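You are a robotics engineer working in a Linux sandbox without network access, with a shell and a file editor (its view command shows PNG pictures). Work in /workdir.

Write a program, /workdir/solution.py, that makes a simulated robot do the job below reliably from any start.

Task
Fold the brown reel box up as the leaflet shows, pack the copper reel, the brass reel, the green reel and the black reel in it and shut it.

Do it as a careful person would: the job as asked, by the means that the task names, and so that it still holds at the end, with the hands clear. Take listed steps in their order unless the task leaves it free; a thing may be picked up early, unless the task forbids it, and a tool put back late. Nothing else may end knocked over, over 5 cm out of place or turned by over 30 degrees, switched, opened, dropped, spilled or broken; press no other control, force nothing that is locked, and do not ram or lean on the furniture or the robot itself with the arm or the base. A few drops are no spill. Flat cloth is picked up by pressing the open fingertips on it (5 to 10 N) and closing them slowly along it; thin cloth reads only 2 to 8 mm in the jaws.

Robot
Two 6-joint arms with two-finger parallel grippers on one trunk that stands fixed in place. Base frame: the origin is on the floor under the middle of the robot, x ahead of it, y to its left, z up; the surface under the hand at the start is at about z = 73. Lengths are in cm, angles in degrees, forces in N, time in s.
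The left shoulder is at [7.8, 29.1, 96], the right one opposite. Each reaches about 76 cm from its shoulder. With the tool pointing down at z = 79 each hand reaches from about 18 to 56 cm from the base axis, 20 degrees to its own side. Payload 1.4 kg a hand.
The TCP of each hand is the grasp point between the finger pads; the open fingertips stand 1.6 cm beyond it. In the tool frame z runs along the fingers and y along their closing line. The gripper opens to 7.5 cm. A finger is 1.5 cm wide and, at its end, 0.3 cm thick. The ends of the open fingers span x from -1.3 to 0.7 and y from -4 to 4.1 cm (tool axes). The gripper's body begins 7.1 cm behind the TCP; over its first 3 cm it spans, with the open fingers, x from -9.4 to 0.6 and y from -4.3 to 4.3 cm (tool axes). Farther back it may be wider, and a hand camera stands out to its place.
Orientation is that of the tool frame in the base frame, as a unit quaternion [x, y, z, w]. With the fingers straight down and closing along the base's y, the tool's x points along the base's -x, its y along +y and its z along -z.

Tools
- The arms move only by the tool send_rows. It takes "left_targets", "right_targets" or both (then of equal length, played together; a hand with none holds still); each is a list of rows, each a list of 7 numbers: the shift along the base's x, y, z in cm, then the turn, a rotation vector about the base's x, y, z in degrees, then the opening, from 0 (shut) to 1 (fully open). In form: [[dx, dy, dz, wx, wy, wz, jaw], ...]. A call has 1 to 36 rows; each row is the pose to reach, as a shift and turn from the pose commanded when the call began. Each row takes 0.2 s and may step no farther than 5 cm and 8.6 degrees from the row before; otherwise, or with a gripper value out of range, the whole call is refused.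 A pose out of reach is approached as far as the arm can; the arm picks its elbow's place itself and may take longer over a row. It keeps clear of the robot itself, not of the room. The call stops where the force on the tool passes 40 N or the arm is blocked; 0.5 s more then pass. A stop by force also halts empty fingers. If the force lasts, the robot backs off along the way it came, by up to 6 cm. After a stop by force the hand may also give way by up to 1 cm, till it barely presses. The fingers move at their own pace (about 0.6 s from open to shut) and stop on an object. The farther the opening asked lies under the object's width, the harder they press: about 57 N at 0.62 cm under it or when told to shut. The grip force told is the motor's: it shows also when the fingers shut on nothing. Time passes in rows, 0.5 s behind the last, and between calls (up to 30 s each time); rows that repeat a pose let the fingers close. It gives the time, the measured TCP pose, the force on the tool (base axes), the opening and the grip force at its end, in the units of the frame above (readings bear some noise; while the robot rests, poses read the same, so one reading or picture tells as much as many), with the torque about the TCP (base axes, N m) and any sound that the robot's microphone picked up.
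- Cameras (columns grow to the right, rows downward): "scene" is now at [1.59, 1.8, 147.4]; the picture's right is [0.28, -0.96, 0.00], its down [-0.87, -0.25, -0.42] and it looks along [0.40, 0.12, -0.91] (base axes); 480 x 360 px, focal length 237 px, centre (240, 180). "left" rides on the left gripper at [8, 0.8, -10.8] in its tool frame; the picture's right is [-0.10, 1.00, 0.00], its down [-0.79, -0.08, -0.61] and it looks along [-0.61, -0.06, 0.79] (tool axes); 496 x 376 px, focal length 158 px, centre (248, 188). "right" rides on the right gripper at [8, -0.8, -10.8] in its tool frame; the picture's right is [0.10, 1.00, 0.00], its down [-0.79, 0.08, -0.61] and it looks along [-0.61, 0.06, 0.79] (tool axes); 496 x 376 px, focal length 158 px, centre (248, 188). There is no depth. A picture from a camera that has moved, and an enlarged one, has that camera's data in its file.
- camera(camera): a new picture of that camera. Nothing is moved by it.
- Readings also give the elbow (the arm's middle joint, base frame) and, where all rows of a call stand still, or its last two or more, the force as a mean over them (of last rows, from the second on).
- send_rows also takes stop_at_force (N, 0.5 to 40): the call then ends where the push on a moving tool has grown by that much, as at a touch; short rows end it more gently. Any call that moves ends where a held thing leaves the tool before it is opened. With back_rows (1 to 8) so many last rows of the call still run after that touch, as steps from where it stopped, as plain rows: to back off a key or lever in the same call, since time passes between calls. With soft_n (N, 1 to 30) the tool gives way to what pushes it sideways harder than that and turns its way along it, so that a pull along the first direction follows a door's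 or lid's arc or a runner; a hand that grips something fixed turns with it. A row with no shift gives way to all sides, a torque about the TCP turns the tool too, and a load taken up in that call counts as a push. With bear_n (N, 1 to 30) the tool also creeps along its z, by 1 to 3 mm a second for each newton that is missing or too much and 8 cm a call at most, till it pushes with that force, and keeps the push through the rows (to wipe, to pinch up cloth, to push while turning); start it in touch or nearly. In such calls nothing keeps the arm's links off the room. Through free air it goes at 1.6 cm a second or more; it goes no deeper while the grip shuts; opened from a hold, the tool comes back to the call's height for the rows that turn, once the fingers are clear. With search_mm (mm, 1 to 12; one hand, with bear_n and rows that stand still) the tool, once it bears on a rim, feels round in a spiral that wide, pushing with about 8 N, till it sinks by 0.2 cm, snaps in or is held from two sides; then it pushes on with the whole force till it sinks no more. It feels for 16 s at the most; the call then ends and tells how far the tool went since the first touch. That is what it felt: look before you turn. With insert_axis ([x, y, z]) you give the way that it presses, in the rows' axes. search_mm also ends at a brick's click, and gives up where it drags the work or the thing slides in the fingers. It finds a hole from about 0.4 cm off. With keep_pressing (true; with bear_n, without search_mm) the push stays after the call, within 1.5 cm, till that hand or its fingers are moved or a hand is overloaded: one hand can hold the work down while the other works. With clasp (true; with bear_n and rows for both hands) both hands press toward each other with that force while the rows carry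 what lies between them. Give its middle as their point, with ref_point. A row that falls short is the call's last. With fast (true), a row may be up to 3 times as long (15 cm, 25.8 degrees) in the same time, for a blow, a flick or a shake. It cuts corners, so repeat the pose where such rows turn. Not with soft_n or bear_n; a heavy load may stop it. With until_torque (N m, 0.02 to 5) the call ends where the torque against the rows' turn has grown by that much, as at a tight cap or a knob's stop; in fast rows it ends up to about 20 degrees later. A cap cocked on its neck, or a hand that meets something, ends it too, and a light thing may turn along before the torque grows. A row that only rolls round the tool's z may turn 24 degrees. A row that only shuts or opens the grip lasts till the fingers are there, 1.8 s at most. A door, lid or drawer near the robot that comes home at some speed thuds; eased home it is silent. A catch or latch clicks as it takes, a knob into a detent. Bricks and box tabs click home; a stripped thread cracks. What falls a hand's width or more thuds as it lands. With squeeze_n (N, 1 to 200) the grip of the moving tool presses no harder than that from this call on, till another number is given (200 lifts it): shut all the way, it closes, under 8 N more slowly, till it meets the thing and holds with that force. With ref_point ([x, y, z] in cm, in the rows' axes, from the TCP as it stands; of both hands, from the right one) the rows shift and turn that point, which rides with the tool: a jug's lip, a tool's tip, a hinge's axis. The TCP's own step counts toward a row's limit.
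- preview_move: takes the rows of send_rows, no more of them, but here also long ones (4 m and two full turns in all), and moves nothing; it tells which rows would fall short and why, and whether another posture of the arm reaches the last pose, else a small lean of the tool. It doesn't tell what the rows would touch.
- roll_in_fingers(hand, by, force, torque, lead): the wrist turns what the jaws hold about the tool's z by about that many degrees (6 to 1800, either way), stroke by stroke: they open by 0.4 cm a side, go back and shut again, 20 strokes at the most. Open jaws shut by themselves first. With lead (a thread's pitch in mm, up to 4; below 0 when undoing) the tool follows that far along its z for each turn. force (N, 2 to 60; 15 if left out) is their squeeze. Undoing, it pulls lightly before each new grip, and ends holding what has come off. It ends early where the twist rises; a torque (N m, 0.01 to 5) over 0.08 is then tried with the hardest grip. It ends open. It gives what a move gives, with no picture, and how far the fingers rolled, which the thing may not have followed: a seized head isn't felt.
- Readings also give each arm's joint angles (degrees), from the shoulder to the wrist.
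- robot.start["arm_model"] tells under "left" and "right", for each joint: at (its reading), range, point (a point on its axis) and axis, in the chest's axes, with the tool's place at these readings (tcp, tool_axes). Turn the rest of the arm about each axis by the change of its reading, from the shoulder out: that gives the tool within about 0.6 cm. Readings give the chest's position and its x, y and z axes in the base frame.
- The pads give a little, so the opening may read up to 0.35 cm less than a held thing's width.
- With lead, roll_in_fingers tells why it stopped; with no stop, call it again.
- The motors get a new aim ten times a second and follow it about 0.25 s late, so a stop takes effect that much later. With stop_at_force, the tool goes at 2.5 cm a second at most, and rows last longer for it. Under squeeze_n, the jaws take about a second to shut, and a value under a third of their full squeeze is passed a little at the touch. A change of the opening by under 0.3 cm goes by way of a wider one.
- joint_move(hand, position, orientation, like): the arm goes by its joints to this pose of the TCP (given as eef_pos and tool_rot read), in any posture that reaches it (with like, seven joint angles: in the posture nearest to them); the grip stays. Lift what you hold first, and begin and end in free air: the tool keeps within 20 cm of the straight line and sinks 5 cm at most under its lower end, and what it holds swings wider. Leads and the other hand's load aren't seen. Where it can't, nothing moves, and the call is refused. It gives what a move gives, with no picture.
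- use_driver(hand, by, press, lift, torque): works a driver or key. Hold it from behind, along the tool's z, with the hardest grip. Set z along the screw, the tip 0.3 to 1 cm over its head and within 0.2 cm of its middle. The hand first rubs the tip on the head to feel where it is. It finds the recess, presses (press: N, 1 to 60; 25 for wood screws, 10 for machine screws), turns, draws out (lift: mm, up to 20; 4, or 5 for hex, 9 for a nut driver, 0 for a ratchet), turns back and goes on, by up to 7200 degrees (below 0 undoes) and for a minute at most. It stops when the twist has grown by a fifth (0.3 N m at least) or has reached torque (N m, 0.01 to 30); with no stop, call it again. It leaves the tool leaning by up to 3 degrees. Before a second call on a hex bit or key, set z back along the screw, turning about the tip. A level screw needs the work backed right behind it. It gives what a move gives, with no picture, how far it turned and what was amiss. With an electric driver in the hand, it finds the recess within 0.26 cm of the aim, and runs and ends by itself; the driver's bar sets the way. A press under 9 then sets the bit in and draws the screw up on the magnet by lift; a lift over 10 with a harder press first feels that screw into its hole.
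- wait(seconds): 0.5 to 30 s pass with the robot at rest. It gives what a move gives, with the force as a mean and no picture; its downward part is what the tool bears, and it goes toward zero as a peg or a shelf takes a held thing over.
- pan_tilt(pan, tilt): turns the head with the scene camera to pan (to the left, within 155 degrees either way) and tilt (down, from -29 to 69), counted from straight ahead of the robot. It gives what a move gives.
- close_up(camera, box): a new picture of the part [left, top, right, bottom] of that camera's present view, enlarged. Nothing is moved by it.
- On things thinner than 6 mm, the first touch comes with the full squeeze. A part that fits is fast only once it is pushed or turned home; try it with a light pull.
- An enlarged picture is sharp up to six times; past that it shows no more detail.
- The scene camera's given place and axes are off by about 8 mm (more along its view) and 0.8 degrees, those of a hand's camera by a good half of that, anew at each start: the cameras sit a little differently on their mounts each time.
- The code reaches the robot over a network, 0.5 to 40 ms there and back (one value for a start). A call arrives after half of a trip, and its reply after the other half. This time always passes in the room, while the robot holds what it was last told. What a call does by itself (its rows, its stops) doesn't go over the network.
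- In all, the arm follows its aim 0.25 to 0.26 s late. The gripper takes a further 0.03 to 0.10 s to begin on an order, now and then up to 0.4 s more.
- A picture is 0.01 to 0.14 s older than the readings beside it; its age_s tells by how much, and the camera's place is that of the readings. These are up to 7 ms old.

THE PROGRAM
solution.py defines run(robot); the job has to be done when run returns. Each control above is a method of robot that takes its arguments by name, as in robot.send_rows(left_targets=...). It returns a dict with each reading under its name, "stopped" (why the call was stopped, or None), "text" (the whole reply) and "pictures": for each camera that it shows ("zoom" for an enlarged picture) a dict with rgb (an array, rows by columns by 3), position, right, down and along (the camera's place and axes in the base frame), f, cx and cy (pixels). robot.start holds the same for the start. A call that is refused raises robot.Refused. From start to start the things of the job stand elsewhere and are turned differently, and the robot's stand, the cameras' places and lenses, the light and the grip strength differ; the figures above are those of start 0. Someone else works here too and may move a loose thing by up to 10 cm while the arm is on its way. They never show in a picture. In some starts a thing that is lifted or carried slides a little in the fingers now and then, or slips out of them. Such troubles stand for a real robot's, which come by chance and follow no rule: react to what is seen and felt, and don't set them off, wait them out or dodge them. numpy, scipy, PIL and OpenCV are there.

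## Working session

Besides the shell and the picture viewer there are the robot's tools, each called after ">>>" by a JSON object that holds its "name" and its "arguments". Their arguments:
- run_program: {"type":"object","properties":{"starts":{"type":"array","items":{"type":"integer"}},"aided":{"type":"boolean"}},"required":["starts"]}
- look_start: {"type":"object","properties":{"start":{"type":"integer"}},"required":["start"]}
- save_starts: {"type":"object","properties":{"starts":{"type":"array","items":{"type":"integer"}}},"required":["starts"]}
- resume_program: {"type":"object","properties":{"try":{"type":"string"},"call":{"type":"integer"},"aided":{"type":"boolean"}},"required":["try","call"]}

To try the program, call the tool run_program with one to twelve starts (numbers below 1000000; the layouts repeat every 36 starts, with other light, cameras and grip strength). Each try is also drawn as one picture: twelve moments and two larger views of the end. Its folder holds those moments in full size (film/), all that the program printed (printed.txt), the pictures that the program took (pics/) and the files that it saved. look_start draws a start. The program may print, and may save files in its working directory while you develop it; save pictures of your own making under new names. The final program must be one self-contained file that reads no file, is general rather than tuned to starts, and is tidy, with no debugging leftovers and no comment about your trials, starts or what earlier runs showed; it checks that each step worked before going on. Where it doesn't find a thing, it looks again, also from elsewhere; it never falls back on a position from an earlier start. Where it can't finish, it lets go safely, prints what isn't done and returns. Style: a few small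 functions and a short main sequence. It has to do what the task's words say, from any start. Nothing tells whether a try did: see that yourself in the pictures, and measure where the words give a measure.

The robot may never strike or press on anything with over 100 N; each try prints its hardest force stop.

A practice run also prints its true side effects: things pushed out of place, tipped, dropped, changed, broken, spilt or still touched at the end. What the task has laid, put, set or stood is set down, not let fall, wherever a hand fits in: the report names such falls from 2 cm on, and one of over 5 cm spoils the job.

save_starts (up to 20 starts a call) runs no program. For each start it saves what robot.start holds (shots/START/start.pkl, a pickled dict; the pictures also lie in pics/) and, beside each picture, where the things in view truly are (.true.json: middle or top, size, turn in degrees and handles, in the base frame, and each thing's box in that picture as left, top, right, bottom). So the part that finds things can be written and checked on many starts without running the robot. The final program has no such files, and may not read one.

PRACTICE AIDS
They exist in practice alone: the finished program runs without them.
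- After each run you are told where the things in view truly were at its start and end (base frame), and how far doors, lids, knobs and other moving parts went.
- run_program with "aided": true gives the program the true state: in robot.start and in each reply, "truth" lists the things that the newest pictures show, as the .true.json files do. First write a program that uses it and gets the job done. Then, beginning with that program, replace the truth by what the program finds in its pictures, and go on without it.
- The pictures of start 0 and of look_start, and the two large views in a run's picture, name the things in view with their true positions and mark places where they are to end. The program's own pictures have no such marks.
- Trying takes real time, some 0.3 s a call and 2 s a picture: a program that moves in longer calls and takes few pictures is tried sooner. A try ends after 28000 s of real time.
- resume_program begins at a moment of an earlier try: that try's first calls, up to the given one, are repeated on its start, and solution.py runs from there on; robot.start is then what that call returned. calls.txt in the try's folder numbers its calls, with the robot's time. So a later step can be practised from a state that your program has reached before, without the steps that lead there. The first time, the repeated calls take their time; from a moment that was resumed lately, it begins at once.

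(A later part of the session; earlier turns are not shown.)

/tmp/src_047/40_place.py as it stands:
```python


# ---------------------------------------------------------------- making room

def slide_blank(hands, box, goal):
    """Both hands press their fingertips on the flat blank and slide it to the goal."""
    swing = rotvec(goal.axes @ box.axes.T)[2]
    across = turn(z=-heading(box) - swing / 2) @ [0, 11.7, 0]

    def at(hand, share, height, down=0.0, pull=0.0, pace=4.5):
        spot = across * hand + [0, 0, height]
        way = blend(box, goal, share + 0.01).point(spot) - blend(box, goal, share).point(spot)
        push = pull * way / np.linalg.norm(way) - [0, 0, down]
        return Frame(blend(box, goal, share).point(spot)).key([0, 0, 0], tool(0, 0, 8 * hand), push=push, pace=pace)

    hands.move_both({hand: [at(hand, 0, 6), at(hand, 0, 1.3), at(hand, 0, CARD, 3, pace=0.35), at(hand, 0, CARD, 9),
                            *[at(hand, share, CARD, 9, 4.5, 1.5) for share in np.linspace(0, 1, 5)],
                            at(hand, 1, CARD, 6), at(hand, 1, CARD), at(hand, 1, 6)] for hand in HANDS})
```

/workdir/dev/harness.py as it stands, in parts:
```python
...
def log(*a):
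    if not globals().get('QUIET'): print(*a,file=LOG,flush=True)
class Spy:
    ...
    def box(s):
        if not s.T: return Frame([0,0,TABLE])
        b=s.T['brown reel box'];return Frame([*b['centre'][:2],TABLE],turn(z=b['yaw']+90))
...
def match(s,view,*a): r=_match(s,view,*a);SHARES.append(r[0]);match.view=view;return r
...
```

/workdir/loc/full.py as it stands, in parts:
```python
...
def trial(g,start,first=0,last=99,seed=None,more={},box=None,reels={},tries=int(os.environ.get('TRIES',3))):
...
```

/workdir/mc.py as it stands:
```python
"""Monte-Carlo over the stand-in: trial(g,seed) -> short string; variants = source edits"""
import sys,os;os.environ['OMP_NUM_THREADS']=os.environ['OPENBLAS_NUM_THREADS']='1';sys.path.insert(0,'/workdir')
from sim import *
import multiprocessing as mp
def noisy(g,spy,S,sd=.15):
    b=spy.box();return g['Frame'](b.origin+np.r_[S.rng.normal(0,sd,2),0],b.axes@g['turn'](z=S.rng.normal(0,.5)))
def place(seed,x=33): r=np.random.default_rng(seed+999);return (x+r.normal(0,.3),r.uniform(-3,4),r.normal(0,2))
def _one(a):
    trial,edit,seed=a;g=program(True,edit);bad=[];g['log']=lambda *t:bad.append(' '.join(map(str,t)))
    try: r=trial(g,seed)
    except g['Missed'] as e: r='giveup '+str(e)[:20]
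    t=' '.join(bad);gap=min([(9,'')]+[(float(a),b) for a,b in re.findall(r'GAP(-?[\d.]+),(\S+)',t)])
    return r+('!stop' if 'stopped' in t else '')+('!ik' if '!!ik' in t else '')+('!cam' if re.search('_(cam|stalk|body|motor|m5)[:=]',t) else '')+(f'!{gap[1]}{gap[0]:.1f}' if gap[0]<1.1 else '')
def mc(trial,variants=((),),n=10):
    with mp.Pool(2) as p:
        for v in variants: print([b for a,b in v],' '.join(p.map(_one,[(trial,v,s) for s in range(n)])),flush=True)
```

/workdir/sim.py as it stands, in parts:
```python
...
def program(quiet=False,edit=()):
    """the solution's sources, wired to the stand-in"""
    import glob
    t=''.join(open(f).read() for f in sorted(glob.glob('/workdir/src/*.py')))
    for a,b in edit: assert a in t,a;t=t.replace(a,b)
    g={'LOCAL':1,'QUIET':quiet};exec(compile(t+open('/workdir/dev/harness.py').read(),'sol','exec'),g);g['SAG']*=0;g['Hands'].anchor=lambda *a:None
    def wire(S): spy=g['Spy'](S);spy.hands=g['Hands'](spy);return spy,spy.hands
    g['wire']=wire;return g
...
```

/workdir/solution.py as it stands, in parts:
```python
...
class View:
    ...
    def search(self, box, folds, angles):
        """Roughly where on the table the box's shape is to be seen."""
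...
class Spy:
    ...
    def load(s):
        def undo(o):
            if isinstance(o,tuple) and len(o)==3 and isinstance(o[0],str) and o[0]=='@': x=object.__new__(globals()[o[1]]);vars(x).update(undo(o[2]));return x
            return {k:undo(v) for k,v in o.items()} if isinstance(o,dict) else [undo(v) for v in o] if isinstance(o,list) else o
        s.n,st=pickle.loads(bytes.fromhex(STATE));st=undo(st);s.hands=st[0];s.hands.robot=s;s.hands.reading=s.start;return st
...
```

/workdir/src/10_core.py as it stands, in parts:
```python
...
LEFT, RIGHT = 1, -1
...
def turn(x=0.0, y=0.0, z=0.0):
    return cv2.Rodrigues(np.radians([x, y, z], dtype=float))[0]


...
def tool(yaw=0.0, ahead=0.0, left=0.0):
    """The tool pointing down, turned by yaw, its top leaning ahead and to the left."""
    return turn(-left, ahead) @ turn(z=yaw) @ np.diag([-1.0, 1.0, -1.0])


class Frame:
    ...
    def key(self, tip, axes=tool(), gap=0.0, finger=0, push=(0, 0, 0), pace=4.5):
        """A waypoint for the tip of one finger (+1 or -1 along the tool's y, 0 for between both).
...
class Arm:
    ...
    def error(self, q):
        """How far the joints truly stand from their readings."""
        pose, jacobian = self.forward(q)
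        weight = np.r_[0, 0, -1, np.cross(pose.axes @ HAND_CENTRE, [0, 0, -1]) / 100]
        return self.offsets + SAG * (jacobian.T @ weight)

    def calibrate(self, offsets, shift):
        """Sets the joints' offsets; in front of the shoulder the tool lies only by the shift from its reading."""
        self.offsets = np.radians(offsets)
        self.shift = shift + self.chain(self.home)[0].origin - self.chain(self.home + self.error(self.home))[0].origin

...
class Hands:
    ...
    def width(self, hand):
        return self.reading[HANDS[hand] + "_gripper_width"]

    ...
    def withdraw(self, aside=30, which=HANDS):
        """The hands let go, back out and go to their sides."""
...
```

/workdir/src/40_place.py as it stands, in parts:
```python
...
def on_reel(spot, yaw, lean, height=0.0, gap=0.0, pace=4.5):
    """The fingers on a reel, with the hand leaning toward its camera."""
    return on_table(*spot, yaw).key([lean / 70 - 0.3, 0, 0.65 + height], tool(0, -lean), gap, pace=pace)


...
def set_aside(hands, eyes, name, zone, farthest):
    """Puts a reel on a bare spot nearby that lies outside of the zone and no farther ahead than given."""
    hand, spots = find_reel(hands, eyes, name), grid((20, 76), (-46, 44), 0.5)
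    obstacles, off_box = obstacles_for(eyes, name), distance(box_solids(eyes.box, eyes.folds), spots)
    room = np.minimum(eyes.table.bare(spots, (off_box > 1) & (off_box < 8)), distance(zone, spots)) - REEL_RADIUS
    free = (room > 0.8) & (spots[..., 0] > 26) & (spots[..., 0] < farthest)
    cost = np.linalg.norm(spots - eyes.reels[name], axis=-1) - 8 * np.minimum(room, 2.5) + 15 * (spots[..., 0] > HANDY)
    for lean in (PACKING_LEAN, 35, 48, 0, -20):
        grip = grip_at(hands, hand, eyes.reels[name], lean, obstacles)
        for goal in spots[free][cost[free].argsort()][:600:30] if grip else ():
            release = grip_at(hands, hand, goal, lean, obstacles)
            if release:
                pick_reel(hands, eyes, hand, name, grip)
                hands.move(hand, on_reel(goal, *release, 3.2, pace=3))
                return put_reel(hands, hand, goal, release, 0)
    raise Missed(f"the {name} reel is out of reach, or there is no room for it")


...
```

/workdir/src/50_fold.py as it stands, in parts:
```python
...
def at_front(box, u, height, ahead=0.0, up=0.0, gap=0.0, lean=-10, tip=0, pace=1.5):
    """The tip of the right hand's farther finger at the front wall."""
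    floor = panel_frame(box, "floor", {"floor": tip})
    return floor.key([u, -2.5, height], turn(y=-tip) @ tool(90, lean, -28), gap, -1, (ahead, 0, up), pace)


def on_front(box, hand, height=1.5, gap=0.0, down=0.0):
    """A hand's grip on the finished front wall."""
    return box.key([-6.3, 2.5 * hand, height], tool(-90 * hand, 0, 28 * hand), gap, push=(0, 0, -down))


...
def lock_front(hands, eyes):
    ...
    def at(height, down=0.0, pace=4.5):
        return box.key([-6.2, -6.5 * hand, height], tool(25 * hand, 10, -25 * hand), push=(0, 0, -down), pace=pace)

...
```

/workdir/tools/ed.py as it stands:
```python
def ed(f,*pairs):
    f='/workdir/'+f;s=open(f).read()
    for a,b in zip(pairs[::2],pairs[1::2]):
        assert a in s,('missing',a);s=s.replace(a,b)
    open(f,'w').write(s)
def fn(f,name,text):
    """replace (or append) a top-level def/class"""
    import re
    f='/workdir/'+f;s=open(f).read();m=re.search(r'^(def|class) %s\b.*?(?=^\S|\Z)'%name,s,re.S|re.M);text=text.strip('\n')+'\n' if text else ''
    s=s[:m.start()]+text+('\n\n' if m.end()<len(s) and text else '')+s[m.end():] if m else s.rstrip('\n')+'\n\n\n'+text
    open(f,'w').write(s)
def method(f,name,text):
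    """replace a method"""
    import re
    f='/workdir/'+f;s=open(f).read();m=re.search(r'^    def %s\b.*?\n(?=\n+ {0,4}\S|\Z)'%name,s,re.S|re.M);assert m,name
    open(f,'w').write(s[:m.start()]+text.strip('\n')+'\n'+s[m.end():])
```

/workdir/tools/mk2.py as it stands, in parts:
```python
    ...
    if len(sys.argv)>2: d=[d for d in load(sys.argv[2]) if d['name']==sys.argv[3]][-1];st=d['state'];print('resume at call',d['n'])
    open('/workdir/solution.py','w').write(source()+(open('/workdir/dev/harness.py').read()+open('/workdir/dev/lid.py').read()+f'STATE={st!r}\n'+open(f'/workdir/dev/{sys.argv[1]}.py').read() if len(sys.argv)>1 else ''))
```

```bash
cd /workdir; sed -n 84,112p sim.py; sed -n 138,152p sim.py
cat > loc/rec.py <<'E'
# records the commanded poses of stand-in runs: rec.py a b first last out
import sys;sys.path.insert(0,'/workdir');sys.path.insert(0,'/workdir/loc');from full import *
import pickle
def one(a):
    seed,first,last=a;g=program(True);REC=[];Spy=g['Spy'];old=Spy.one;Frame,turn=g['Frame'],g['turn']
    def new(s,name,kw,tag,end):
        if name=='send_rows':
            out={}
            n=max(len(kw.get(k+'_targets',[])) for k in('left','right'))
            for h,k in g['HANDS'].items():
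                c=s.hands.arms[h].command;rows=np.array(kw.get(k+'_targets',[[0]*6+[s.hands.width(h)/7.5]]*n));R0=turn(*rows[-1,3:6]).T@c.axes;p0=c.origin-rows[-1,:3]
                rows=np.r_[[[0]*6+[rows[0,6]]],rows]
                out[k]=np.array([np.r_[p0+r[:3],g['rotvec'](turn(*r[3:6])@R0@g['tool']().T),r[6]] for r in rows])
            REC.append((seed,s.n,tag,out))
        return old(s,name,kw,tag,end)
    Spy.one=new
    r=np.random.default_rng(seed+5)
    res=trial(g,seed%36,first,last,seed=seed,box=(33.5+r.uniform(-.7,.7),[-6,5.5,0][seed%3],r.uniform(-5,5)),tries=1)
    print(res,flush=True);return REC
if __name__=='__main__':
    a,b,first,last=map(int,sys.argv[1:5])
    with mp.Pool(2) as p: R=sum(p.map(one,[(s,first,last) for s in range(a,b)],1),[])
    pickle.dump(R,open(sys.argv[5],'wb'));print(len(R))
E
time timeout 570 python3 loc/rec.py 0 6 2 16 /tmp/rec.pkl
```

```text
    def read(s,stopped=None,text=''):
        d=s.d;r={'stopped':stopped,'text':(stopped or text or 'time_s')+vars(s).pop('heard',''),'time_s':d.time,'pictures':{}}
        for k,h in enumerate(MODEL):
            q=s.meas(h);p,R,_=s.K[h].fk(q);w=s.wrench(h)
            r.update({h+'_eef_pos':p,h+'_tool_rot':Rot.from_matrix(R).as_quat(),h+'_force':w[:3],h+'_torque':w[3:],h+'_gripper_width':d.joint(h[0]+'p').qpos[0]*200,h+'_finger_force':max(0,-d.actuator_force[12+k]/2),h+'_joint angles':np.insert(np.degrees(q),2,0)})
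        A=s.angles();r['truth']=[{'name':'brown reel box','centre':d.body('B').xpos*100,'yaw':np.degrees(np.arctan2(-d.body('B').xmat[1],d.body('B').xmat[4]))-90,'tilt':round(np.degrees(np.arccos(min(1,d.body('B').xmat[8]))))}]+[{'name':'brown reel box '+n,'now':A[k],'pivot':d.body(k).xpos*100} for n,k in SH.items()]+[{'name':n+' reel','centre':list(d.body(n).xpos*100)} for n in REELS]
        return r
    def guard(s):
        s.d2.qpos[:]=s.d.qpos
        for h in MODEL: s.d2.qpos[s.qa[h]]=s.q[h]-s.K[h].at
        mujoco.mj_kinematics(s.m,s.d2);L,R=[[i for i,n in enumerate(s.gn) if n.startswith(a)] for a in('l_','r_')];X=s.d2.geom_xpos;rb=s.m.geom_rbound
        s.gap=min([s.gap]+[(100*mujoco.mj_geomDistance(s.m,s.d2,a,b,.05,None) or 9,s.gn[a],s.gn[b]) for a,b in [(a,b) for a in L for b in R if np.linalg.norm(X[a]-X[b])<rb[a]+rb[b]+.03]+[(a,1) for a in L+R if X[a][0]-rb[a]<.19 and X[a][2]-rb[a]<.9]])
    def send_rows(s,left_targets=None,right_targets=None,squeeze_n=None,**kw):
        W={h:t for h,t in(('left',left_targets),('right',right_targets)) if t};c={h:s.K[h].fk(s.q[h])[:2] for h in W};stopped=None
        for k,h in enumerate(MODEL):
            if h in W and squeeze_n: s.m.actuator_forcerange[12+k,0]=-2*min(57,squeeze_n)
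        for rows in zip(*W.values()):
            s.step(.2,{h:np.clip(s.K[h].ik(c[h][0]+r[:3],Rot.from_rotvec(r[3:6],degrees=True).as_matrix()@c[h][1],s.q[h]),*s.K[h].lim.T) for h,r in zip(W,rows)},{h:r[6] for h,r in zip(W,rows)});s.guard()
            F=max(np.linalg.norm(np.linalg.lstsq(s.K[h].fk(s.meas(h))[2].T,s.d.qfrc_constraint[s.qa[h]-1],rcond=1e-3)[0][:3]) for h in W);s.peak=max(s.peak,F)
            if F>45:
                stopped='stopped: the force passed its limit'
                for h in W: s.q[h]=s.meas(h)
                break
        s.step(.4);return s.read(stopped)
    def joint_move(s,hand,position,orientation,like=None):
        s.step(.3,{hand:s.K[hand].ik(np.array(position),Rot.from_quat(orientation).as_matrix(),s.q[hand])});return s.read()
    def wait(s,seconds): s.step(seconds);return s.read()
    def pan_tilt(s,**k): return s.read()
    def camera(s,camera): return dict(s.read(),pictures={camera:None})
def program(quiet=False,edit=()):
    """the solution's sources, wired to the stand-in"""
    import glob
    t=''.join(open(f).read() for f in sorted(glob.glob('/workdir/src/*.py')))
    for a,b in edit: assert a in t,a;t=t.replace(a,b)
    g={'LOCAL':1,'QUIET':quiet};exec(compile(t+open('/workdir/dev/harness.py').read(),'sol','exec'),g);g['SAG']*=0;g['Hands'].anchor=lambda *a:None
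    def wire(S): spy=g['Spy'](S);spy.hands=g['Hands'](spy);return spy,spy.hands
    g['wire']=wire;return g
class Cam(Sim):
    """stand-in with cameras, a whole layout and the real arms' error model"""
    COL=dict(copper=(225,150,100),brass=(215,185,85),green=(85,150,92),black=(72,72,70))
    def __init__(s,start,seed=0,var=1,rest={},box=None,reels={}):
        import json,glob
        T={t['name']:t for n in(start,) for f in glob.glob(f'/workdir/shots/{n}/pics/*.true.json') for t in json.load(open(f))['things']};b=T['brown reel box'];s.blk=np.array(T.get('slide block',{'centre':[55,max(b['centre'][1]-36,-48)]})['centre'][:2])
        super().__init__(box or (*b['centre'][:2],b['yaw']+90),seed,var,rest,reels=[reels.get(n) or T.get(n+' reel',{'centre':(60,-35)})['centre'] for n in REELS])
0:FAIL['7:stopped: the force passed it']t182
2:FAIL['2:the black reel is out of rea']t29
1:FAIL['12:the reel has been moved']t246
3:okt328
4:okt332
5:FAIL['12:stopped: the force passed it']t356
508
real	1m36.916s
user	2m35.556s
sys	0m1.798s
```

```bash
cd /workdir; cat > tools/mkprobe.py <<'E'
# mkprobe.py rec.pkl [regex] : solution.py = previews of the recorded calls with the arms shifted toward each other
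import sys,pickle,re,numpy as np
R=[r for r in pickle.load(open(sys.argv[1],'rb')) if re.search((sys.argv+[''])[2],r[2]) and np.linalg.norm(r[3]['left'][:,:3]-r[3]['right'][:,:3],axis=1).min()<30]
print(len(R))
open('/workdir/solution.py','w').write('''import numpy as np,re
from scipy.spatial.transform import Rotation as Ro
R=%r
def run(robot):
    S=robot.start;f=open('log.txt','w');D=Ro.from_matrix(np.diag([-1.,1,-1]))
    def pre(P,d):
        T={}
        for k,h in(('left',1),('right',-1)):
            A=np.array(P[k]);A=A[1:] if len(A)>33 else A;A=A[:33].copy();A[:,1]-=h*d/2
            A=np.r_[[A[0]+[4,h*22,6,0,0,0,0]],[A[0]+[0,h*5,0,0,0,0,0]],A];r0=Ro.from_quat(S[k+'_tool_rot'])
            T[k+'_targets']=[[*(a[:3]-S[k+'_eef_pos']),*(Ro.from_rotvec(a[3:6],degrees=True)*D*r0.inv()).as_rotvec(degrees=True),a[6]] for a in A]
            for t in T[k+'_targets']:
                w=np.array(t[3:6]);n=np.linalg.norm(w)
                if n>120 and w[2]*h>0: t[3:6]=w*(1-360/n)
            T[k+'_targets']=np.array(T[k+'_targets']).tolist()
        try: return robot.preview_move(**T)['text']
        except robot.Refused as e: return 'REFUSED '+str(e)
    for i,(seed,n,tag,P) in enumerate(R):
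        for d in(3,2,1,0):
            t=pre(P,d)
            if i==0: print(t,file=f)
            if 'other arm' not in t and 'REFUSED' not in t: break
            print(seed,n,tag,d,len(P['left']),repr(t[:600]),file=f,flush=True)
'''%[(a,b,c,{k:v.round(2).tolist() for k,v in P.items()}) for a,b,c,P in R])
E
python3 tools/mkprobe.py /tmp/rec.pkl; ls -la solution.py
```

```text
234
-rw-r--r-- 1 agent agent 332117 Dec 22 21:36 solution.py
```

>>> {"name": "run_program", "arguments": {"starts": [0], "aided": true}}

```text
start 0: the program ran to its end; ended at 5 s after 528 calls; force stops 0; side effects: none; picture: runs/053_start0/film.png
truly, at the start (base frame, cm): brown reel box middle [38.1, 4.8, 73.1], turned -96.0 degrees; copper reel middle [19.8, -11.7, 74.0], turned -4.0 degrees; brown reel box inside top [38.3, 4.8, 73.3], turned -96.0 degrees; brass reel middle [21.8, 30.1, 74.0], turned -62.0 degrees; green reel middle [32.0, -16.0, 74.0], turned -86.0 degrees; black reel middle [53.9, 26.8, 74.0], turned -71.0 degrees; brown reel box right side middle [36.9, -6.9, 73.1], turned to 0.0 degrees (shut 90.0, open 0.0); brown reel box right front ear middle [27.7, -5.9, 73.1], turned to -0.0 degrees (shut 90.0, open 0.0); brown reel box right back ear middle [46.0, -7.8, 73.1], turned to 0.0 degrees (shut 90.0, open 0.0); brown reel box front wall middle [28.9, 5.7, 73.1], turned to -0.0 degrees (shut 90.0, open 0.0); brown reel box left front ear middle [30.1, 17.4, 73.1], turned to -0.0 degrees (shut 90.0, open 0.0); brown reel box wall top middle [26.1, 6.0, 73.1], turned to -0.0 degrees (shut 90.0, open 0.0); brown reel box inner wall middle [23.2, 6.3, 73.1], turned to -0.0 degrees (shut 90.0, open 0.0); brown reel box left side middle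 [39.3, 16.4, 73.1], turned to 0.0 degrees (shut 90.0, open 0.0); brown reel box back wall middle [47.3, 3.8, 73.1], turned to -0.0 degrees (shut 90.0, open 0.0); brown reel box right lid wing middle [55.1, -7.7, 73.1], turned to 0.0 degrees (shut 90.0, open 0.0)
truly, at the end (base frame, cm): brown reel box middle [38.1, 4.8, 73.1], turned -96.0 degrees; copper reel middle [19.8, -11.7, 74.0], turned -4.0 degrees; brown reel box inside top [38.3, 4.8, 73.3], turned -96.0 degrees; brass reel middle [21.8, 30.1, 74.0], turned -62.0 degrees; green reel middle [32.0, -16.0, 74.0], turned -86.0 degrees; black reel middle [53.9, 26.8, 74.0], turned -71.0 degrees; brown reel box right side middle [36.9, -6.9, 73.1], turned to 0.0 degrees (shut 90.0, open 0.0); brown reel box right front ear middle [27.7, -5.9, 73.1], turned to -0.0 degrees (shut 90.0, open 0.0); brown reel box right back ear middle [46.0, -7.8, 73.1], turned to 0.0 degrees (shut 90.0, open 0.0); brown reel box front wall middle [28.9, 5.7, 73.1], turned to -0.0 degrees (shut 90.0, open 0.0); brown reel box left front ear middle [30.1, 17.4, 73.1], turned to -0.0 degrees (shut 90.0, open 0.0); brown reel box wall top middle [26.1, 6.0, 73.1], turned to -0.0 degrees (shut 90.0, open 0.0); brown reel box inner wall middle [23.2, 6.3, 73.1], turned to -0.0 degrees (shut 90.0, open 0.0); brown reel box left side middle [39.3, 16.4, 73.1], turned to 0.0 degrees (shut 90.0, open 0.0); brown reel box back wall middle [47.3, 3.8, 73.1], turned to -0.0 degrees (shut 90.0, open 0.0); brown reel box right lid wing middle [55.1, -7.7, 73.1], turned to 0.0 degrees (shut 90.0, open 0.0)
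truly, parts that move: brown reel box right side turns from 90 (shut) to 0 (open) degrees: 0 at the start, 0 to 0 on the way, 0 at the end; brown reel box right front ear turns from 90 (shut) to 0 (open) degrees: -0 at the start, -0 to -0 on the way, -0 at the end; brown reel box right back ear turns from 90 (shut) to 0 (open) degrees: 0 at the start, 0 to 0 on the way, 0 at the end; brown reel box front wall turns from 90 (shut) to 0 (open) degrees: -0 at the start, -0 to -0 on the way, -0 at the end; brown reel box left front ear turns from 90 (shut) to 0 (open) degrees: -0 at the start, -0 to -0 on the way, -0 at the end; brown reel box wall top turns from 90 (shut) to 0 (open) degrees: -0 at the start, -0 to -0 on the way, -0 at the end; brown reel box inner wall turns from 90 (shut) to 0 (open) degrees: -0 at the start, -0 to -0 on the way, -0 at the end; brown reel box left side turns from 90 (shut) to 0 (open) degrees: 0 at the start, 0 to 0 on the way, 0 at the end
```

```bash
cd /workdir; head -c 900 runs/053_start0/log.txt; echo; cat > tools/probe.py <<'E'
import sys,re,collections,glob
D=collections.defaultdict(dict)
for l in open(glob.glob('/workdir/runs/%03d_*'%int(sys.argv[1]))[0]+'/log.txt'):
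    m=re.match(r'(\d+) (\d+) (\S+) (\d) (\d+) (.*)',l)
    if m: D[m[3],][m[1],m[2]]=(int(m[4]),m[5],m[6])
for k,v in D.items():
    print(k[0],' '.join(f"{s}#{n}:d{d}[{','.join(sorted(set(re.findall(r'row (\d+): the arm would meet the other',t))))}/{int(L)+2}]"+'R'*('REFUSED' in t) for (s,n),(d,L,t) in v.items()))
E
python3 tools/probe.py 53 2>&1 | cut -c1-900
```

```text
every row is in reach
0 34 raise_side 3 16 'REFUSED -0.01 is not a number from 0 to 1'
0 34 raise_side 2 16 'REFUSED -0.01 is not a number from 0 to 1'
0 34 raise_side 1 16 'REFUSED -0.01 is not a number from 0 to 1'
0 34 raise_side 0 16 'REFUSED -0.01 is not a number from 0 to 1'
0 36 raise_side 3 8 'REFUSED -0.01 is not a number from 0 to 1'
0 36 raise_side 2 8 'REFUSED -0.01 is not a number from 0 to 1'
0 36 raise_side 1 8 'REFUSED -0.01 is not a number from 0 to 1'
0 36 raise_side 0 8 'REFUSED -0.01 is not a number from 0 to 1'
0 42 roll_ear 3 26 'REFUSED -0.01 is not a number from 0 to 1'
0 42 roll_ear 2 26 'REFUSED -0.01 is not a number from 0 to 1'
0 42 roll_ear 1 26 'REFUSED -0.01 is not a number from 0 to 1'
0 42 roll_ear 0 26 'REFUSED -0.01 is not a number from 0 to 1'
0 43 roll_ear 3 18 'REFUSED -0.01 is not a number from 0 to 1'
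0 43 roll_ear 2 18 'REFUSED -0.01 is not a numb
raise_side 0#34:d0[/18]R 0#36:d0[/10]R 1#23:d0[/18]R 1#25:d0[/10]R 3#23:d0[/18]R 3#25:d0[/10]R 4#23:d0[/18]R 4#25:d0[/10]R 5#48:d0[/18]R 5#50:d0[/10]R 5#55:d0[/18]R 5#57:d0[/10]R
roll_ear 0#42:d0[/28]R 0#43:d0[/20]R 0#45:d0[/10]R 0#47:d0[/24]R 0#48:d0[/25]R 0#50:d0[/12]R 0#55:d0[/29]R 0#56:d0[/20]R 0#58:d0[/10]R 0#60:d0[/24]R 0#61:d0[/25]R 0#63:d0[/12]R 1#31:d0[/29]R 1#32:d0[/20]R 1#34:d0[/10]R 1#36:d0[/24]R 1#37:d0[/25]R 1#39:d0[/12]R 1#44:d0[/29]R 1#45:d0[/20]R 1#47:d0[/10]R 1#49:d0[/24]R 1#50:d0[/25]R 1#52:d0[/12]R 3#31:d0[/28]R 3#32:d0[/21]R 3#34:d0[/11]R 3#36:d0[/24]R 3#37:d0[/25]R 3#39:d0[/12]R 3#44:d0[/29]R 3#45:d0[/20]R 3#47:d0[/10]R 3#49:d0[/24]R 3#50:d0[/25]R 3#52:d0[/12]R 4#31:d0[/29]R 4#32:d0[/20]R 4#34:d0[/10]R 4#36:d0[/24]R 4#37:d0[/25]R 4#39:d0[/12]R 4#44:d0[/28]R 4#45:d0[/21]R 4#47:d0[/11]R 4#49:d0[/24]R 4#50:d0[/25]R 4#52:d0[/12]R 5#63:d0[/29]R 5#64:d0[/20]R 5#66:d0[/10]R 5#68:d0[/24]R 5#69:d0[/25]R 5#71:d0[/12]R 5#76:d0[/28]R 5#77:d0[/21]R 5#79:d0[/11]R 5#81:d0[/24]R 5#82:d0[/25]R 5#84:d0[/12]R
roll_front 0#72:d1[5/18] 1#61:d3[6/19] 3#61:d0[6/19] 3#62:d3[3/5] 5#99:d2[6/19]
withdraw 0#75:d3[5/15] 1#64:d2[6/12] 3#64:d3[5/14] 4#64:d2[6/12] 5#102:d2[6/14]
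lock_front 0#80:d2[10/16] 0#81:d0[/5]R 0#82:d1[7/7] 1#70:d0[/5]R 3#69:d2[10/16] 3#70:d0[/5]R 3#71:d2[7/7] 4#70:d0[/5]R 5#107:d3[9/15] 5#108:d0[/5]R 5#109:d2[7/7]
hold_front 0#83:d0[/4]R 1#72:d0[/4]R 3#72:d0[/4]R 4#72:d0[/4]R 5#110:d0[/4]R
raise_back 0#85:d3[3/26] 3#74:d3[3/26] 5#112:d3[3/26]
lower_lid 3#164:d0[/18]R 4#164:d0[/18]R
set_aside 5#180:d0[12/16]
put_reel 5#181:d0[2/8] 5#182:d0[2/12]
```

```bash
cd /workdir; grep -E "roll_front|lock_front|set_aside" runs/053_start0/log.txt | grep -v REFUSED | cut -c1-330 | awk 'NR%2==1' | head -14; python3 - <<'E'
import pickle,numpy as np
np.set_printoptions(precision=1,suppress=True,linewidth=200)
R=pickle.load(open('/tmp/rec.pkl','rb'))
for s,n,t,P in R:
    if (s,n) in((3,61),(0,82),(5,180)): print(s,n,t);print(np.c_[P['left'],P['right']][:14])
E
```

```text
0 72 roll_front 3 16 'right hand would fall short: row 4, 5, 6 (row 4: the arm would meet the other arm; short by 1.1 cm and 1.0 degrees; another posture of the arm reaches the last pose)'
0 72 roll_front 1 16 'right hand would fall short: row 5 (row 5: the arm would meet the other arm; short by 1.1 cm and 1.0 degrees; another posture of the arm reaches the last pose)'
0 80 lock_front 2 14 'left hand would fall short: row 10 (row 10: the arm would meet the other arm; short by 0.9 cm and 1.0 degrees; another posture of the arm reaches the last pose)'
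0 82 lock_front 2 5 'left hand would fall short: row 7 (row 7: the arm would meet the other arm; short by 1.0 cm and 0.0 degrees; another posture of the arm reaches the last pose)'
1 61 roll_front 3 17 'right hand would fall short: row 6 (row 6: the arm would meet the other arm; short by 1.5 cm and 1.0 degrees; another posture of the arm reaches the last pose)'
3 61 roll_front 2 17 'right hand would fall short: row 5, 6, 7 (row 5: the arm would meet the other arm; short by 1.5 cm and 1.0 degrees; another posture of the arm reaches the last pose)'
3 61 roll_front 0 17 'right hand would fall short: row 6 (row 6: the arm would meet the other arm; short by 0.5 cm and 1.0 degrees; another posture of the arm reaches the last pose)'
3 69 lock_front 3 14 'left hand would fall short: row 10 (row 10: the arm would meet the other arm; short by 2.2 cm and 3.0 degrees; another posture of the arm reaches the last pose)'
3 71 lock_front 3 5 'left hand would fall short: row 7 (row 7: the arm would meet the other arm; short by 1.3 cm and 0.0 degrees; another posture of the arm reaches the last pose)'
5 99 roll_front 3 17 'right hand would fall short: row 5, 6, 7 (row 5: the arm would meet the other arm; short by 1.0 cm and 1.0 degrees; another posture of the arm reaches the last pose)'
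5 107 lock_front 3 13 'left hand would fall short: row 9 (row 9: the arm would meet the other arm; short by 0.5 cm and 1.0 degrees; another posture of the arm reaches the last pose)'
5 109 lock_front 2 5 'left hand would fall short: row 7 (row 7: the arm would meet the other arm; short by 0.6 cm and 0.0 degrees; another posture of the arm reaches the last pose)'
5 180 set_aside 2 14 'left hand would fall short: row 11, 12, 13, 14, 15, 16 (row 11: the arm would meet the other arm; short by 1.1 cm and 0.0 degrees; no clear posture reaches the last pose from here; it does with the tool turned by [-15.0, -26.0, 0.0] degrees about the base axes)'
5 180 set_aside 0 14 'left hand would fall short: row 12, 13, 14, 15, 16 (row 12: the arm would meet the other arm; short by 1.0 cm and 0.0 degrees; no clear posture reaches the last pose from here; it does with the tool turned by [-15.0, -26.0, 0.0] degrees about the base axes)'
0 82 lock_front
[[ 27.3   5.8  75.9 -18.4   6.4 -26.3   0.   27.9  -7.7  75.6  21.3 -22.   88.    0.1]
 [ 27.4   4.8  77.1 -21.3   6.2 -26.    0.   27.9  -7.7  75.6  21.3 -22.   88.    0.1]
 [ 27.5   3.9  78.3 -24.2   6.  -25.8   0.   27.9  -7.7  75.6  21.3 -22.   88.    0.1]
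 [ 27.6   2.9  79.6 -27.    5.9 -25.6   0.   27.9  -7.7  75.6  21.3 -22.   88.    0.1]
 [ 28.2   2.5  84.2 -27.8   4.3 -26.    0.   27.9  -7.7  75.6  21.3 -22.   88.    0.1]]
3 61 roll_front
[[ 30.8   7.   73.7   6.2 -15.2   0.6   0.   25.5  -8.2  83.4  12.  -32.6  89.7   0. ]
 [ 30.8   7.   73.7   6.2 -15.2   0.6   0.   27.8  -7.5  83.9  12.3 -35.2  90.8   0. ]
 [ 30.8   7.   73.7   6.2 -15.2   0.6   0.   29.5  -7.4  83.9  11.3 -36.5  91.5   0. ]
 [ 30.8   7.   73.7   6.2 -15.2   0.6   0.   31.3  -7.3  83.9  10.2 -37.9  92.3   0. ]
 [ 30.8   7.   73.7   6.2 -15.2   0.6   0.   29.3  -8.1  82.3  10.  -35.   92.    0.4]
 [ 30.8   7.   73.7   6.2 -15.2   0.6   0.   28.1  -8.6  81.3   9.9 -33.1  91.7   0.7]
 [ 30.8   7.   73.7   6.2 -15.2   0.6   0.   26.8  -9.7  79.3  11.2 -28.6  91.7   0.8]
 [ 30.8   7.   73.7   6.2 -15.2   0.6   0.   25.5 -10.8  77.5  12.5 -24.1  91.5   0.8]
 [ 30.8   7.   73.7   6.2 -15.2   0.6   0.   24.9 -10.8  76.9  17.1 -19.2  91.6   0.8]
 [ 30.8   7.   73.7   6.2 -15.2   0.6   0.   24.1 -11.3  76.1  20.7 -13.9  91.2   0.8]
 [ 30.8   7.   73.7   6.2 -15.2   0.6   0.   24.4 -11.   75.5  22.  -13.8  91.4   0.7]
 [ 30.8   7.   73.7   6.2 -15.2   0.6   0.   24.5 -10.7  74.8  23.3 -13.4  91.6   0.6]
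 [ 30.8   7.   73.7   6.2 -15.2   0.6   0.   25.6 -10.   74.7  23.1 -16.1  92.2   0.3]
 [ 30.8   7.   73.7   6.2 -15.2   0.6   0.   26.2  -9.4  74.9  23.2 -17.9  92.5   0.2]]
5 180 set_aside
[[ 68.4   6.3  78.3  -5.9 -47.8 -13.8   0.   33.8 -15.9  94.4  -0.7  -9.   -0.1   1. ]
 [ 66.6   4.   78.4  -6.6 -48.3 -14.8   0.   33.8 -15.9  94.4  -0.7  -9.   -0.1   1. ]
 [ 64.7   1.7  78.4  -7.1 -48.2 -15.9   0.   33.8 -15.9  94.4  -0.7  -9.   -0.1   1. ]
 [ 62.8  -0.6  78.4  -7.6 -48.  -17.    0.   33.8 -15.9  94.4  -0.7  -9.   -0.1   1. ]
 [ 60.9  -2.8  78.4  -8.1 -47.9 -18.    0.   33.8 -15.9  94.4  -0.7  -9.   -0.1   1. ]
 [ 58.9  -5.1  78.4  -8.6 -47.8 -19.1   0.   33.8 -15.9  94.4  -0.7  -9.   -0.1   1. ]
 [ 57.   -7.4  78.4  -9.1 -47.8 -20.2   0.   33.8 -15.9  94.4  -0.7  -9.   -0.1   1. ]
 [ 55.   -9.6  78.4  -9.5 -47.5 -21.3   0.   33.8 -15.9  94.4  -0.7  -9.   -0.1   1. ]
 [ 53.2 -11.9  78.2  -9.8 -47.2 -22.4   0.   33.8 -15.9  94.4  -0.7  -9.   -0.1   1. ]
 [ 51.1 -14.   77.3  -9.9 -46.6 -23.7   0.   33.8 -15.9  94.4  -0.7  -9.   -0.1   1. ]
 [ 49.2 -16.3  77.3 -10.4 -46.6 -24.8   0.   33.8 -15.9  94.4  -0.7  -9.   -0.1   1. ]
 [ 47.3 -18.5  77.3 -10.9 -46.6 -25.9   0.   33.8 -15.9  94.4  -0.7  -9.   -0.1   1. ]
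 [ 45.4 -20.8  77.3 -11.4 -46.7 -27.    0.   33.8 -15.9  94.4  -0.7  -9.   -0.1   1. ]
 [ 43.4 -23.1  77.2 -11.9 -46.7 -28.    0.   33.8 -15.9  94.4  -0.7  -9.   -0.1   1. ]]
```

```bash
cd /workdir; cat > loc/dry.py <<'E'
# commands of strokes without physics, for guard probing:  dry(edits, fn, n) -> records
import sys;sys.path.insert(0,'/workdir');from sim import program
import numpy as np,pickle,copy
from scipy.spatial.transform import Rotation as Ro
def dry(label,edit,fn,n):
    g=program(True,edit);g['SAG']+=np.radians([0,.4,2.9,7,4,0]);g['require']=lambda *a:None;REC=[];turn=g['turn']
    for seed in range(n):
        r=np.random.default_rng(seed);start=pickle.load(open(f'/workdir/shots/{seed%36}/start.pkl','rb'))
        class Rb:
            Refused=KeyError
            def send_rows(s,**kw):
                f=sys._getframe(1)
                while f.f_code.co_name in('move','move_both','wait','let_go'): f=f.f_back
                out={};m=max(len(kw.get(k+'_targets',[])) for k in('left','right'));rd=dict(start,stopped=None,text='')
                for h,k in g['HANDS'].items():
                    A=H.arms[h];c=A.command;rows=np.array(kw.get(k+'_targets',[[0]*6+[np.clip(A.key[6]/7.5,0,1)]]*m));R0=turn(*rows[-1,3:6]).T@c.axes;p0=c.origin-rows[-1,:3];rows=np.r_[[[0]*6+[rows[0,6]]],rows]
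                    out[k]=np.array([np.r_[p0+w[:3],g['rotvec'](turn(*w[3:6])@R0@g['tool']().T),w[6]] for w in rows])
                    q=A.q-A.error(A.q);rd.update({k+'_joint angles':np.insert(np.degrees(q),2,0),k+'_eef_pos':c.origin,k+'_gripper_width':max(A.key[6],.9)})
                REC.append((seed,len(REC),label+f.f_code.co_name,out));return rd
            def wait(s,**k): return H.reading
        rb=Rb();rb.start=start;H=g['Hands'](rb)
        for A in H.arms.values(): A.calibrate(r.normal(0,[.4,.2,.4,3.1,1.6,1.8]),r.normal(0,.15,3))
        class E: box=g['on_table'](33.8+r.uniform(-.7,.7),[-6.5,5.5,0][seed%3],r.uniform(-6,6));folds=dict.fromkeys(g['PANELS'],0);locate=staticmethod(lambda *a:E.box)
        H.withdraw();fn(g,H,E)
    return REC
E
cat > loc/d1.py <<'E'
from dry import *
def front(g,H,E):
    g['tip_tray'](H,E.box);g['lift_front'](H,E.box);g['roll_front'](H,E.box);H.clicks=0;E.box=g['on_table'](34,np.clip(E.box.origin[1],-4.5,4))
    try: g['lock_front'](H,E)
    except g['Missed']: pass
one=('for hand in (RIGHT, RIGHT, LEFT, LEFT)','for hand in (RIGHT,)')
def var(v,lean): return [one,('[u, -2.5, height]',f'[u, -{v}, height]'),('tool(90, lean, -28)',f'tool(90, lean, -{lean})'),('2.5 * hand, height], tool(-90 * hand, 0, 28 * hand)',f'{v} * hand, height], tool(-90 * hand, 0, {lean} * hand)')]
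R=sum([dry(f'{v}/{l}:',var(v,l),front,12) for v,l in((2.5,28),(3.5,28),(2.5,34),(3.2,33))],[])
pickle.dump(R,open('/tmp/rec2.pkl','wb'))
E
cd loc; python3 d1.py; cd ..; sed -i 's/a\[6\]\] for a in A/min(1,max(0,a[6]))] for a in A/' tools/mkprobe.py; python3 - <<'E'
import pickle
A=pickle.load(open('/tmp/rec.pkl','rb'));B=pickle.load(open('/tmp/rec2.pkl','rb'))
pickle.dump([r for r in A if r[2] in('raise_side','roll_ear','hold_front','lower_lid')]+[r for r in B if 'tip_tray' not in r[2]],open('/tmp/rec3.pkl','wb'))
E
python3 tools/mkprobe.py /tmp/rec3.pkl
cat > tools/probe.py <<'E'
import sys,re,collections,glob
D=collections.defaultdict(dict)
for l in open(glob.glob('/workdir/runs/%03d_*'%int(sys.argv[1]))[0]+'/log.txt'):
    m=re.match(r'(\d+) (\d+) (\S+) (\d) (\d+) (.*)',l)
    if m and int(m[4])<=D[m[3]].get(m[1],[9])[0]: D[m[3]][m[1]]=(int(m[4]),m[5],m[6])
for k,v in D.items():
    print(k,' '.join(f"{s}:d{d}[{','.join(sorted(set(str(int(x)-3) for x in re.findall(r'row (\d+): the arm would meet the other',t))))}/{int(L)-1}]"+'R'*('REFUSED' in t) for s,(d,L,t) in v.items()))
E
```

```text
585
```

>>> {"name": "run_program", "arguments": {"starts": [0], "aided": true}}

```text
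start 0: the program ran to its end; ended at 8 s after 755 calls; force stops 0; side effects: none; picture: runs/054_start0/film.png
truly, at the start (base frame, cm): brown reel box middle [38.1, 4.8, 73.1], turned -96.0 degrees; copper reel middle [19.8, -11.7, 74.0], turned -4.0 degrees; brown reel box inside top [38.3, 4.8, 73.3], turned -96.0 degrees; brass reel middle [21.8, 30.1, 74.0], turned -62.0 degrees; green reel middle [32.0, -16.0, 74.0], turned -86.0 degrees; black reel middle [53.9, 26.8, 74.0], turned -71.0 degrees; brown reel box right side middle [36.9, -6.9, 73.1], turned to 0.0 degrees (shut 90.0, open 0.0); brown reel box right front ear middle [27.7, -5.9, 73.1], turned to -0.0 degrees (shut 90.0, open 0.0); brown reel box right back ear middle [46.0, -7.8, 73.1], turned to 0.0 degrees (shut 90.0, open 0.0); brown reel box front wall middle [28.9, 5.7, 73.1], turned to -0.0 degrees (shut 90.0, open 0.0); brown reel box left front ear middle [30.1, 17.4, 73.1], turned to -0.0 degrees (shut 90.0, open 0.0); brown reel box wall top middle [26.1, 6.0, 73.1], turned to -0.0 degrees (shut 90.0, open 0.0); brown reel box inner wall middle [23.2, 6.3, 73.1], turned to -0.0 degrees (shut 90.0, open 0.0); brown reel box left side middle [39.3, 16.4, 73.1], turned to 0.0 degrees (shut 90.0, open 0.0); brown reel box back wall middle [47.3, 3.8, 73.1], turned to -0.0 degrees (shut 90.0, open 0.0); brown reel box right lid wing middle [55.1, -7.7, 73.1], turned to 0.0 degrees (shut 90.0, open 0.0)
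truly, at the end (base frame, cm): brown reel box middle [38.1, 4.8, 73.1], turned -96.0 degrees; copper reel middle [19.8, -11.7, 74.0], turned -4.0 degrees; brown reel box inside top [38.3, 4.8, 73.3], turned -96.0 degrees; brass reel middle [21.8, 30.1, 74.0], turned -62.0 degrees; green reel middle [32.0, -16.0, 74.0], turned -86.0 degrees; black reel middle [53.9, 26.8, 74.0], turned -71.0 degrees; brown reel box right side middle [36.9, -6.9, 73.1], turned to 0.0 degrees (shut 90.0, open 0.0); brown reel box right front ear middle [27.7, -5.9, 73.1], turned to -0.0 degrees (shut 90.0, open 0.0); brown reel box right back ear middle [46.0, -7.8, 73.1], turned to 0.0 degrees (shut 90.0, open 0.0); brown reel box front wall middle [28.9, 5.7, 73.1], turned to -0.0 degrees (shut 90.0, open 0.0); brown reel box left front ear middle [30.1, 17.4, 73.1], turned to -0.0 degrees (shut 90.0, open 0.0); brown reel box wall top middle [26.1, 6.0, 73.1], turned to -0.0 degrees (shut 90.0, open 0.0); brown reel box inner wall middle [23.2, 6.3, 73.1], turned to -0.0 degrees (shut 90.0, open 0.0); brown reel box left side middle [39.3, 16.4, 73.1], turned to 0.0 degrees (shut 90.0, open 0.0); brown reel box back wall middle [47.3, 3.8, 73.1], turned to -0.0 degrees (shut 90.0, open 0.0); brown reel box right lid wing middle [55.1, -7.7, 73.1], turned to 0.0 degrees (shut 90.0, open 0.0)
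truly, parts that move: brown reel box right side turns from 90 (shut) to 0 (open) degrees: 0 at the start, 0 to 0 on the way, 0 at the end; brown reel box right front ear turns from 90 (shut) to 0 (open) degrees: -0 at the start, -0 to -0 on the way, -0 at the end; brown reel box right back ear turns from 90 (shut) to 0 (open) degrees: 0 at the start, 0 to 0 on the way, 0 at the end; brown reel box front wall turns from 90 (shut) to 0 (open) degrees: -0 at the start, -0 to -0 on the way, -0 at the end; brown reel box left front ear turns from 90 (shut) to 0 (open) degrees: -0 at the start, -0 to -0 on the way, -0 at the end; brown reel box wall top turns from 90 (shut) to 0 (open) degrees: -0 at the start, -0 to -0 on the way, -0 at the end; brown reel box inner wall turns from 90 (shut) to 0 (open) degrees: -0 at the start, -0 to -0 on the way, -0 at the end; brown reel box left side turns from 90 (shut) to 0 (open) degrees: 0 at the start, 0 to 0 on the way, 0 at the end
```

```bash
cd /workdir; python3 tools/probe.py 54 2>&1 | cut -c1-400
```

```text
hold_front 0:d3[0/1] 1:d2[0/1] 3:d3[0/1] 4:d3[0/1]
2.5/28:roll_front 0:d0[1/15] 3:d1[2/15] 4:d1[2/15] 5:d2[2/15] 6:d2[2/15] 7:d2[2/15] 8:d2[1/15] 9:d1[2/15] 10:d1[2/15] 11:d2[2/15]
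2.5/28:withdraw 0:d2[2/12] 1:d2[3/9] 2:d3[3/10] 3:d2[3/12] 4:d0[3/9] 5:d2[3/10] 6:d3[2/12] 7:d1[3/9] 8:d2[4/10] 10:d2[2/9] 11:d2[3/10]
2.5/28:lock_front 0:d1[6/6] 1:d3[6/6] 2:d3[6/6] 3:d1[6/6] 4:d3[6/6] 5:d1[6/6] 6:d1[6/6] 9:d1[6/6] 10:d3[6/6]
3.5/28:roll_front 0:d0[2/15] 3:d2[2/15] 4:d2[2/15] 5:d3[2/15] 6:d3[2/15] 7:d3[2/15] 8:d2[2/15] 9:d2[2/15] 10:d2[2/15] 11:d3[2/15]
3.5/28:withdraw 0:d3[2/12] 1:d3[3/9] 3:d3[3/12] 4:d1[3/9] 5:d3[3/10] 7:d2[3/9] 8:d3[4/10] 10:d3[2/9] 11:d3[3/10]
3.5/28:lock_front 0:d2[6/6] 3:d2[6/6] 5:d2[6/6] 6:d2[6/6] 9:d2[6/6]
2.5/34:roll_front 0:d0[2/15] 3:d3[2/15] 4:d2[2/15] 6:d3[2/15] 7:d3[2/15] 8:d3[2/15] 9:d2[2/15] 10:d2[2/15]
2.5/34:lock_front 0:d3[6/6] 3:d3[6/6] 5:d3[6/6] 6:d3[6/6] 9:d3[6/6]
2.5/34:withdraw 4:d2[3/9] 7:d3[3/9]
3.2/33:roll_front 0:d1[2/15] 3:d3[2/15] 4:d3[2/15] 7:d3[2/15] 8:d3[2/15] 9:d3[2/15] 10:d3[2/15]
3.2/33:lock_front 0:d3[6/6] 3:d3[6/6] 6:d3[6/6]
3.2/33:withdraw 4:d3[3/9]
```

```bash
cd /workdir
(TRIES=1 timeout 280 python3 loc/full.py 0:16 5 7); echo
PYTHONPATH=tools python3 - <<'E'
from ed import *
ed('src/50_fold.py','floor.key([u, -2.5, height], turn(y=-tip) @ tool(90, lean, -28)','floor.key([u, -3, height], turn(y=-tip) @ tool(90, lean, -28.5 - min(height, 8))',
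 'box.key([-6.3, 2.5 * hand, height], tool(-90 * hand, 0, 28 * hand)','box.key([-6.3, 3 * hand, height], tool(-90 * hand, 0, 30 * hand)')
ed('src/40_place.py','0.65 + height]','0.8 + lean / 150 + height]','free = (room > 0.8) & (spots[..., 0] > 26) & (spots[..., 0] < farthest)','free = (room > 0.8) & (spots[..., 0] > 26) & (spots[..., 0] < farthest) & (spots[..., 1] * hand > 0)')
E
(TRIES=1 timeout 280 python3 loc/full.py 0:16 5 7)
```

```text
0:okt29 | 1:okt28 | 2:okt29 | 3:okt29 | 4:okt29 | 5:okt29 | 6:okt28 | 7:okt29 | 8:okt29 | 9:okt28 | 10:okt29 | 11:FAIL['6:stopped: the force passed it']t33!stop | 12:okt28 | 13:okt29 | 14:okt30 | 15:okt29 | 
0:okt29 | 1:okt28 | 2:okt29 | 3:okt29 | 4:okt29 | 5:okt29 | 6:okt28 | 7:okt29 | 8:okt29 | 9:okt28 | 10:okt29 | 11:okt30 | 12:okt28 | 13:okt29 | 14:okt30 | 15:okt29 | 
```

```bash
cd /workdir; PYTHONPATH=tools python3 - <<'E'
from ed import *
ed('src/50_fold.py','[-6.2, -6.5 * hand, height]','[-6.2, -(5.2 + height / 4) * hand, height]')
E
(TRIES=1 timeout 280 python3 loc/full.py 0:20 7 11); echo; (TRIES=1 timeout 280 python3 loc/full.py 0:12 11 16)
```

```text
0:FAIL['7:stopped: the force passed it']t33!stop!ik | 1:okt81!cam | 2:okt81!cam | 3:okt81!cam | 4:okt81 | 5:okt81!cam | 6:okt81!cam | 7:okt81!cam | 8:okt81!cam | 9:okt81!cam | 10:okt81!cam | 11:okt81 | 12:okt81!cam | 13:okt81!cam | 14:okt81 | 15:okt81!cam | 16:okt81!cam | 17:okt81 | 18:okt81!cam | 19:okt81!cam | 
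0:okt114 | 1:okt113 | 2:okt114 | 3:okt114 | 4:okt114 | 5:okt114 | 6:okt114 | 7:okt114 | 8:okt114 | 9:okt113 | 10:okt114 | 11:okt114 | 
```

```bash
cd /workdir; sed -n 8,14p mc.py; SPLIT=2 TRIES=1 python3 loc/full.py 0 7 8; tail -32 /tmp/full.log | head -24 | cut -c1-230; SPLIT=2 TRIES=1 python3 loc/full.py 1 7 11; grep -n "cam" /tmp/full.log | cut -c1-200 | head
```

```text
def _one(a):
    trial,edit,seed=a;g=program(True,edit);bad=[];g['log']=lambda *t:bad.append(' '.join(map(str,t)))
    try: r=trial(g,seed)
    except g['Missed'] as e: r='giveup '+str(e)[:20]
    t=' '.join(bad);gap=min([(9,'')]+[(float(a),b) for a,b in re.findall(r'GAP(-?[\d.]+),(\S+)',t)])
    return r+('!stop' if 'stopped' in t else '')+('!ik' if '!!ik' in t else '')+('!cam' if re.search('_(cam|stalk|body|motor|m5)[:=]',t) else '')+(f'!{gap[1]}{gap[0]:.1f}' if gap[0]<1.1 else '')
def mc(trial,variants=((),),n=10):
0:okt45 3.5352225303649902
#31 raise_back.16 t=21 box(31.4,-0.9,0.3;-3/2) BW=33 LID=6 LW=6 |l F12 w-0.05 LW:l_tipn=2
#32 raise_back.18 t=22 BW=46 LID=7 |l F12 w-0.05 LW:l_tipn=2
#33 raise_back.20 t=22 box(31.4,-0.6,0.5;-2/2) BW=62 |l F11 w-0.05 LW:l_tipn=2 LW:l_finn=2
#34 raise_back.22 t=23 BW=77 LW=3 |l F10 w-0.05 LW:l_finn=2 LW:l_tipn=3
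#35 raise_back.24 t=24 box(31.0,-0.4,0.4;-0/2) BW=90 |l F10 w-0.05 
#36 raise_back.26 t=25 LID=11 LW=6 |l e-0.4,0.2,-0.4 F10 w-0.05 LW:l_tipp=2
#37 raise_back(w) t=27 box(30.7,-0.3,0.4;1/2) LW:l_tipp=2
#38 raise_back.2 t=27 BW=73 LID=4 LW=3 |l F8 w-0.05 LW:l_tipp=2
#39 raise_back.4 t=28 BW=55 LID=1 LW=1 |l F10 w-0.05 
#40 raise_back.6 t=29 box(30.7,-0.6,0.1;-1/1) BW=40 LID=-1 |l F10 w-0.05 
   see raise_back [1. 1.] err 0.1,0.0,-0.3 BW=39/40
#42 grip_panel.2 t=30 |l F3 w0.50 !!ik l [20, 62, 27, 76, 49, -63] 2/0.0 
#43 grip_panel.4 t=31 BW=42 |l F4 w1.50 
#44 grip_panel.6 t=31 |l F12 w2.50 
#45 grip_panel.8 t=32 |l F15 w3.50 
#46 grip_panel.10 t=33 |l F20 w4.50 
#47 grip_panel.12 t=34 |l F45 w5.50 
#48 grip_panel.14 t=35 |l F2 w6.00 
#49 grip_panel.16 t=35 |l F11 w5.50 
#50 grip_panel.18 t=36 LID=3 FL=34 |l F23 w0.37/57 FL:l_tipp=57 FL:l_tipn=57
#51 grip_panel.20 t=37 |l e-0.6,-0.3,0.7 F16 w0.37/57 FL:l_tipp=57 FL:l_tipn=57
#52 fold_flap.2 t=38 BW=25 LID=1 FL=69 |l F12 w0.37/57 FL:l_tipp=57 FL:l_tipn=57
#53 fold_flap.4 t=39 BW=9 FL=91 |l F5 w0.37/57 FL:l_tipp=57 FL:l_tipn=57
#54 fold_flap.6 t=39 BW=0 LID=-1 FL=102 |l F7 w0.37/57 FL:l_tipp=57 FL:l_tipn=57
1:okt137 11.341562271118164
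```

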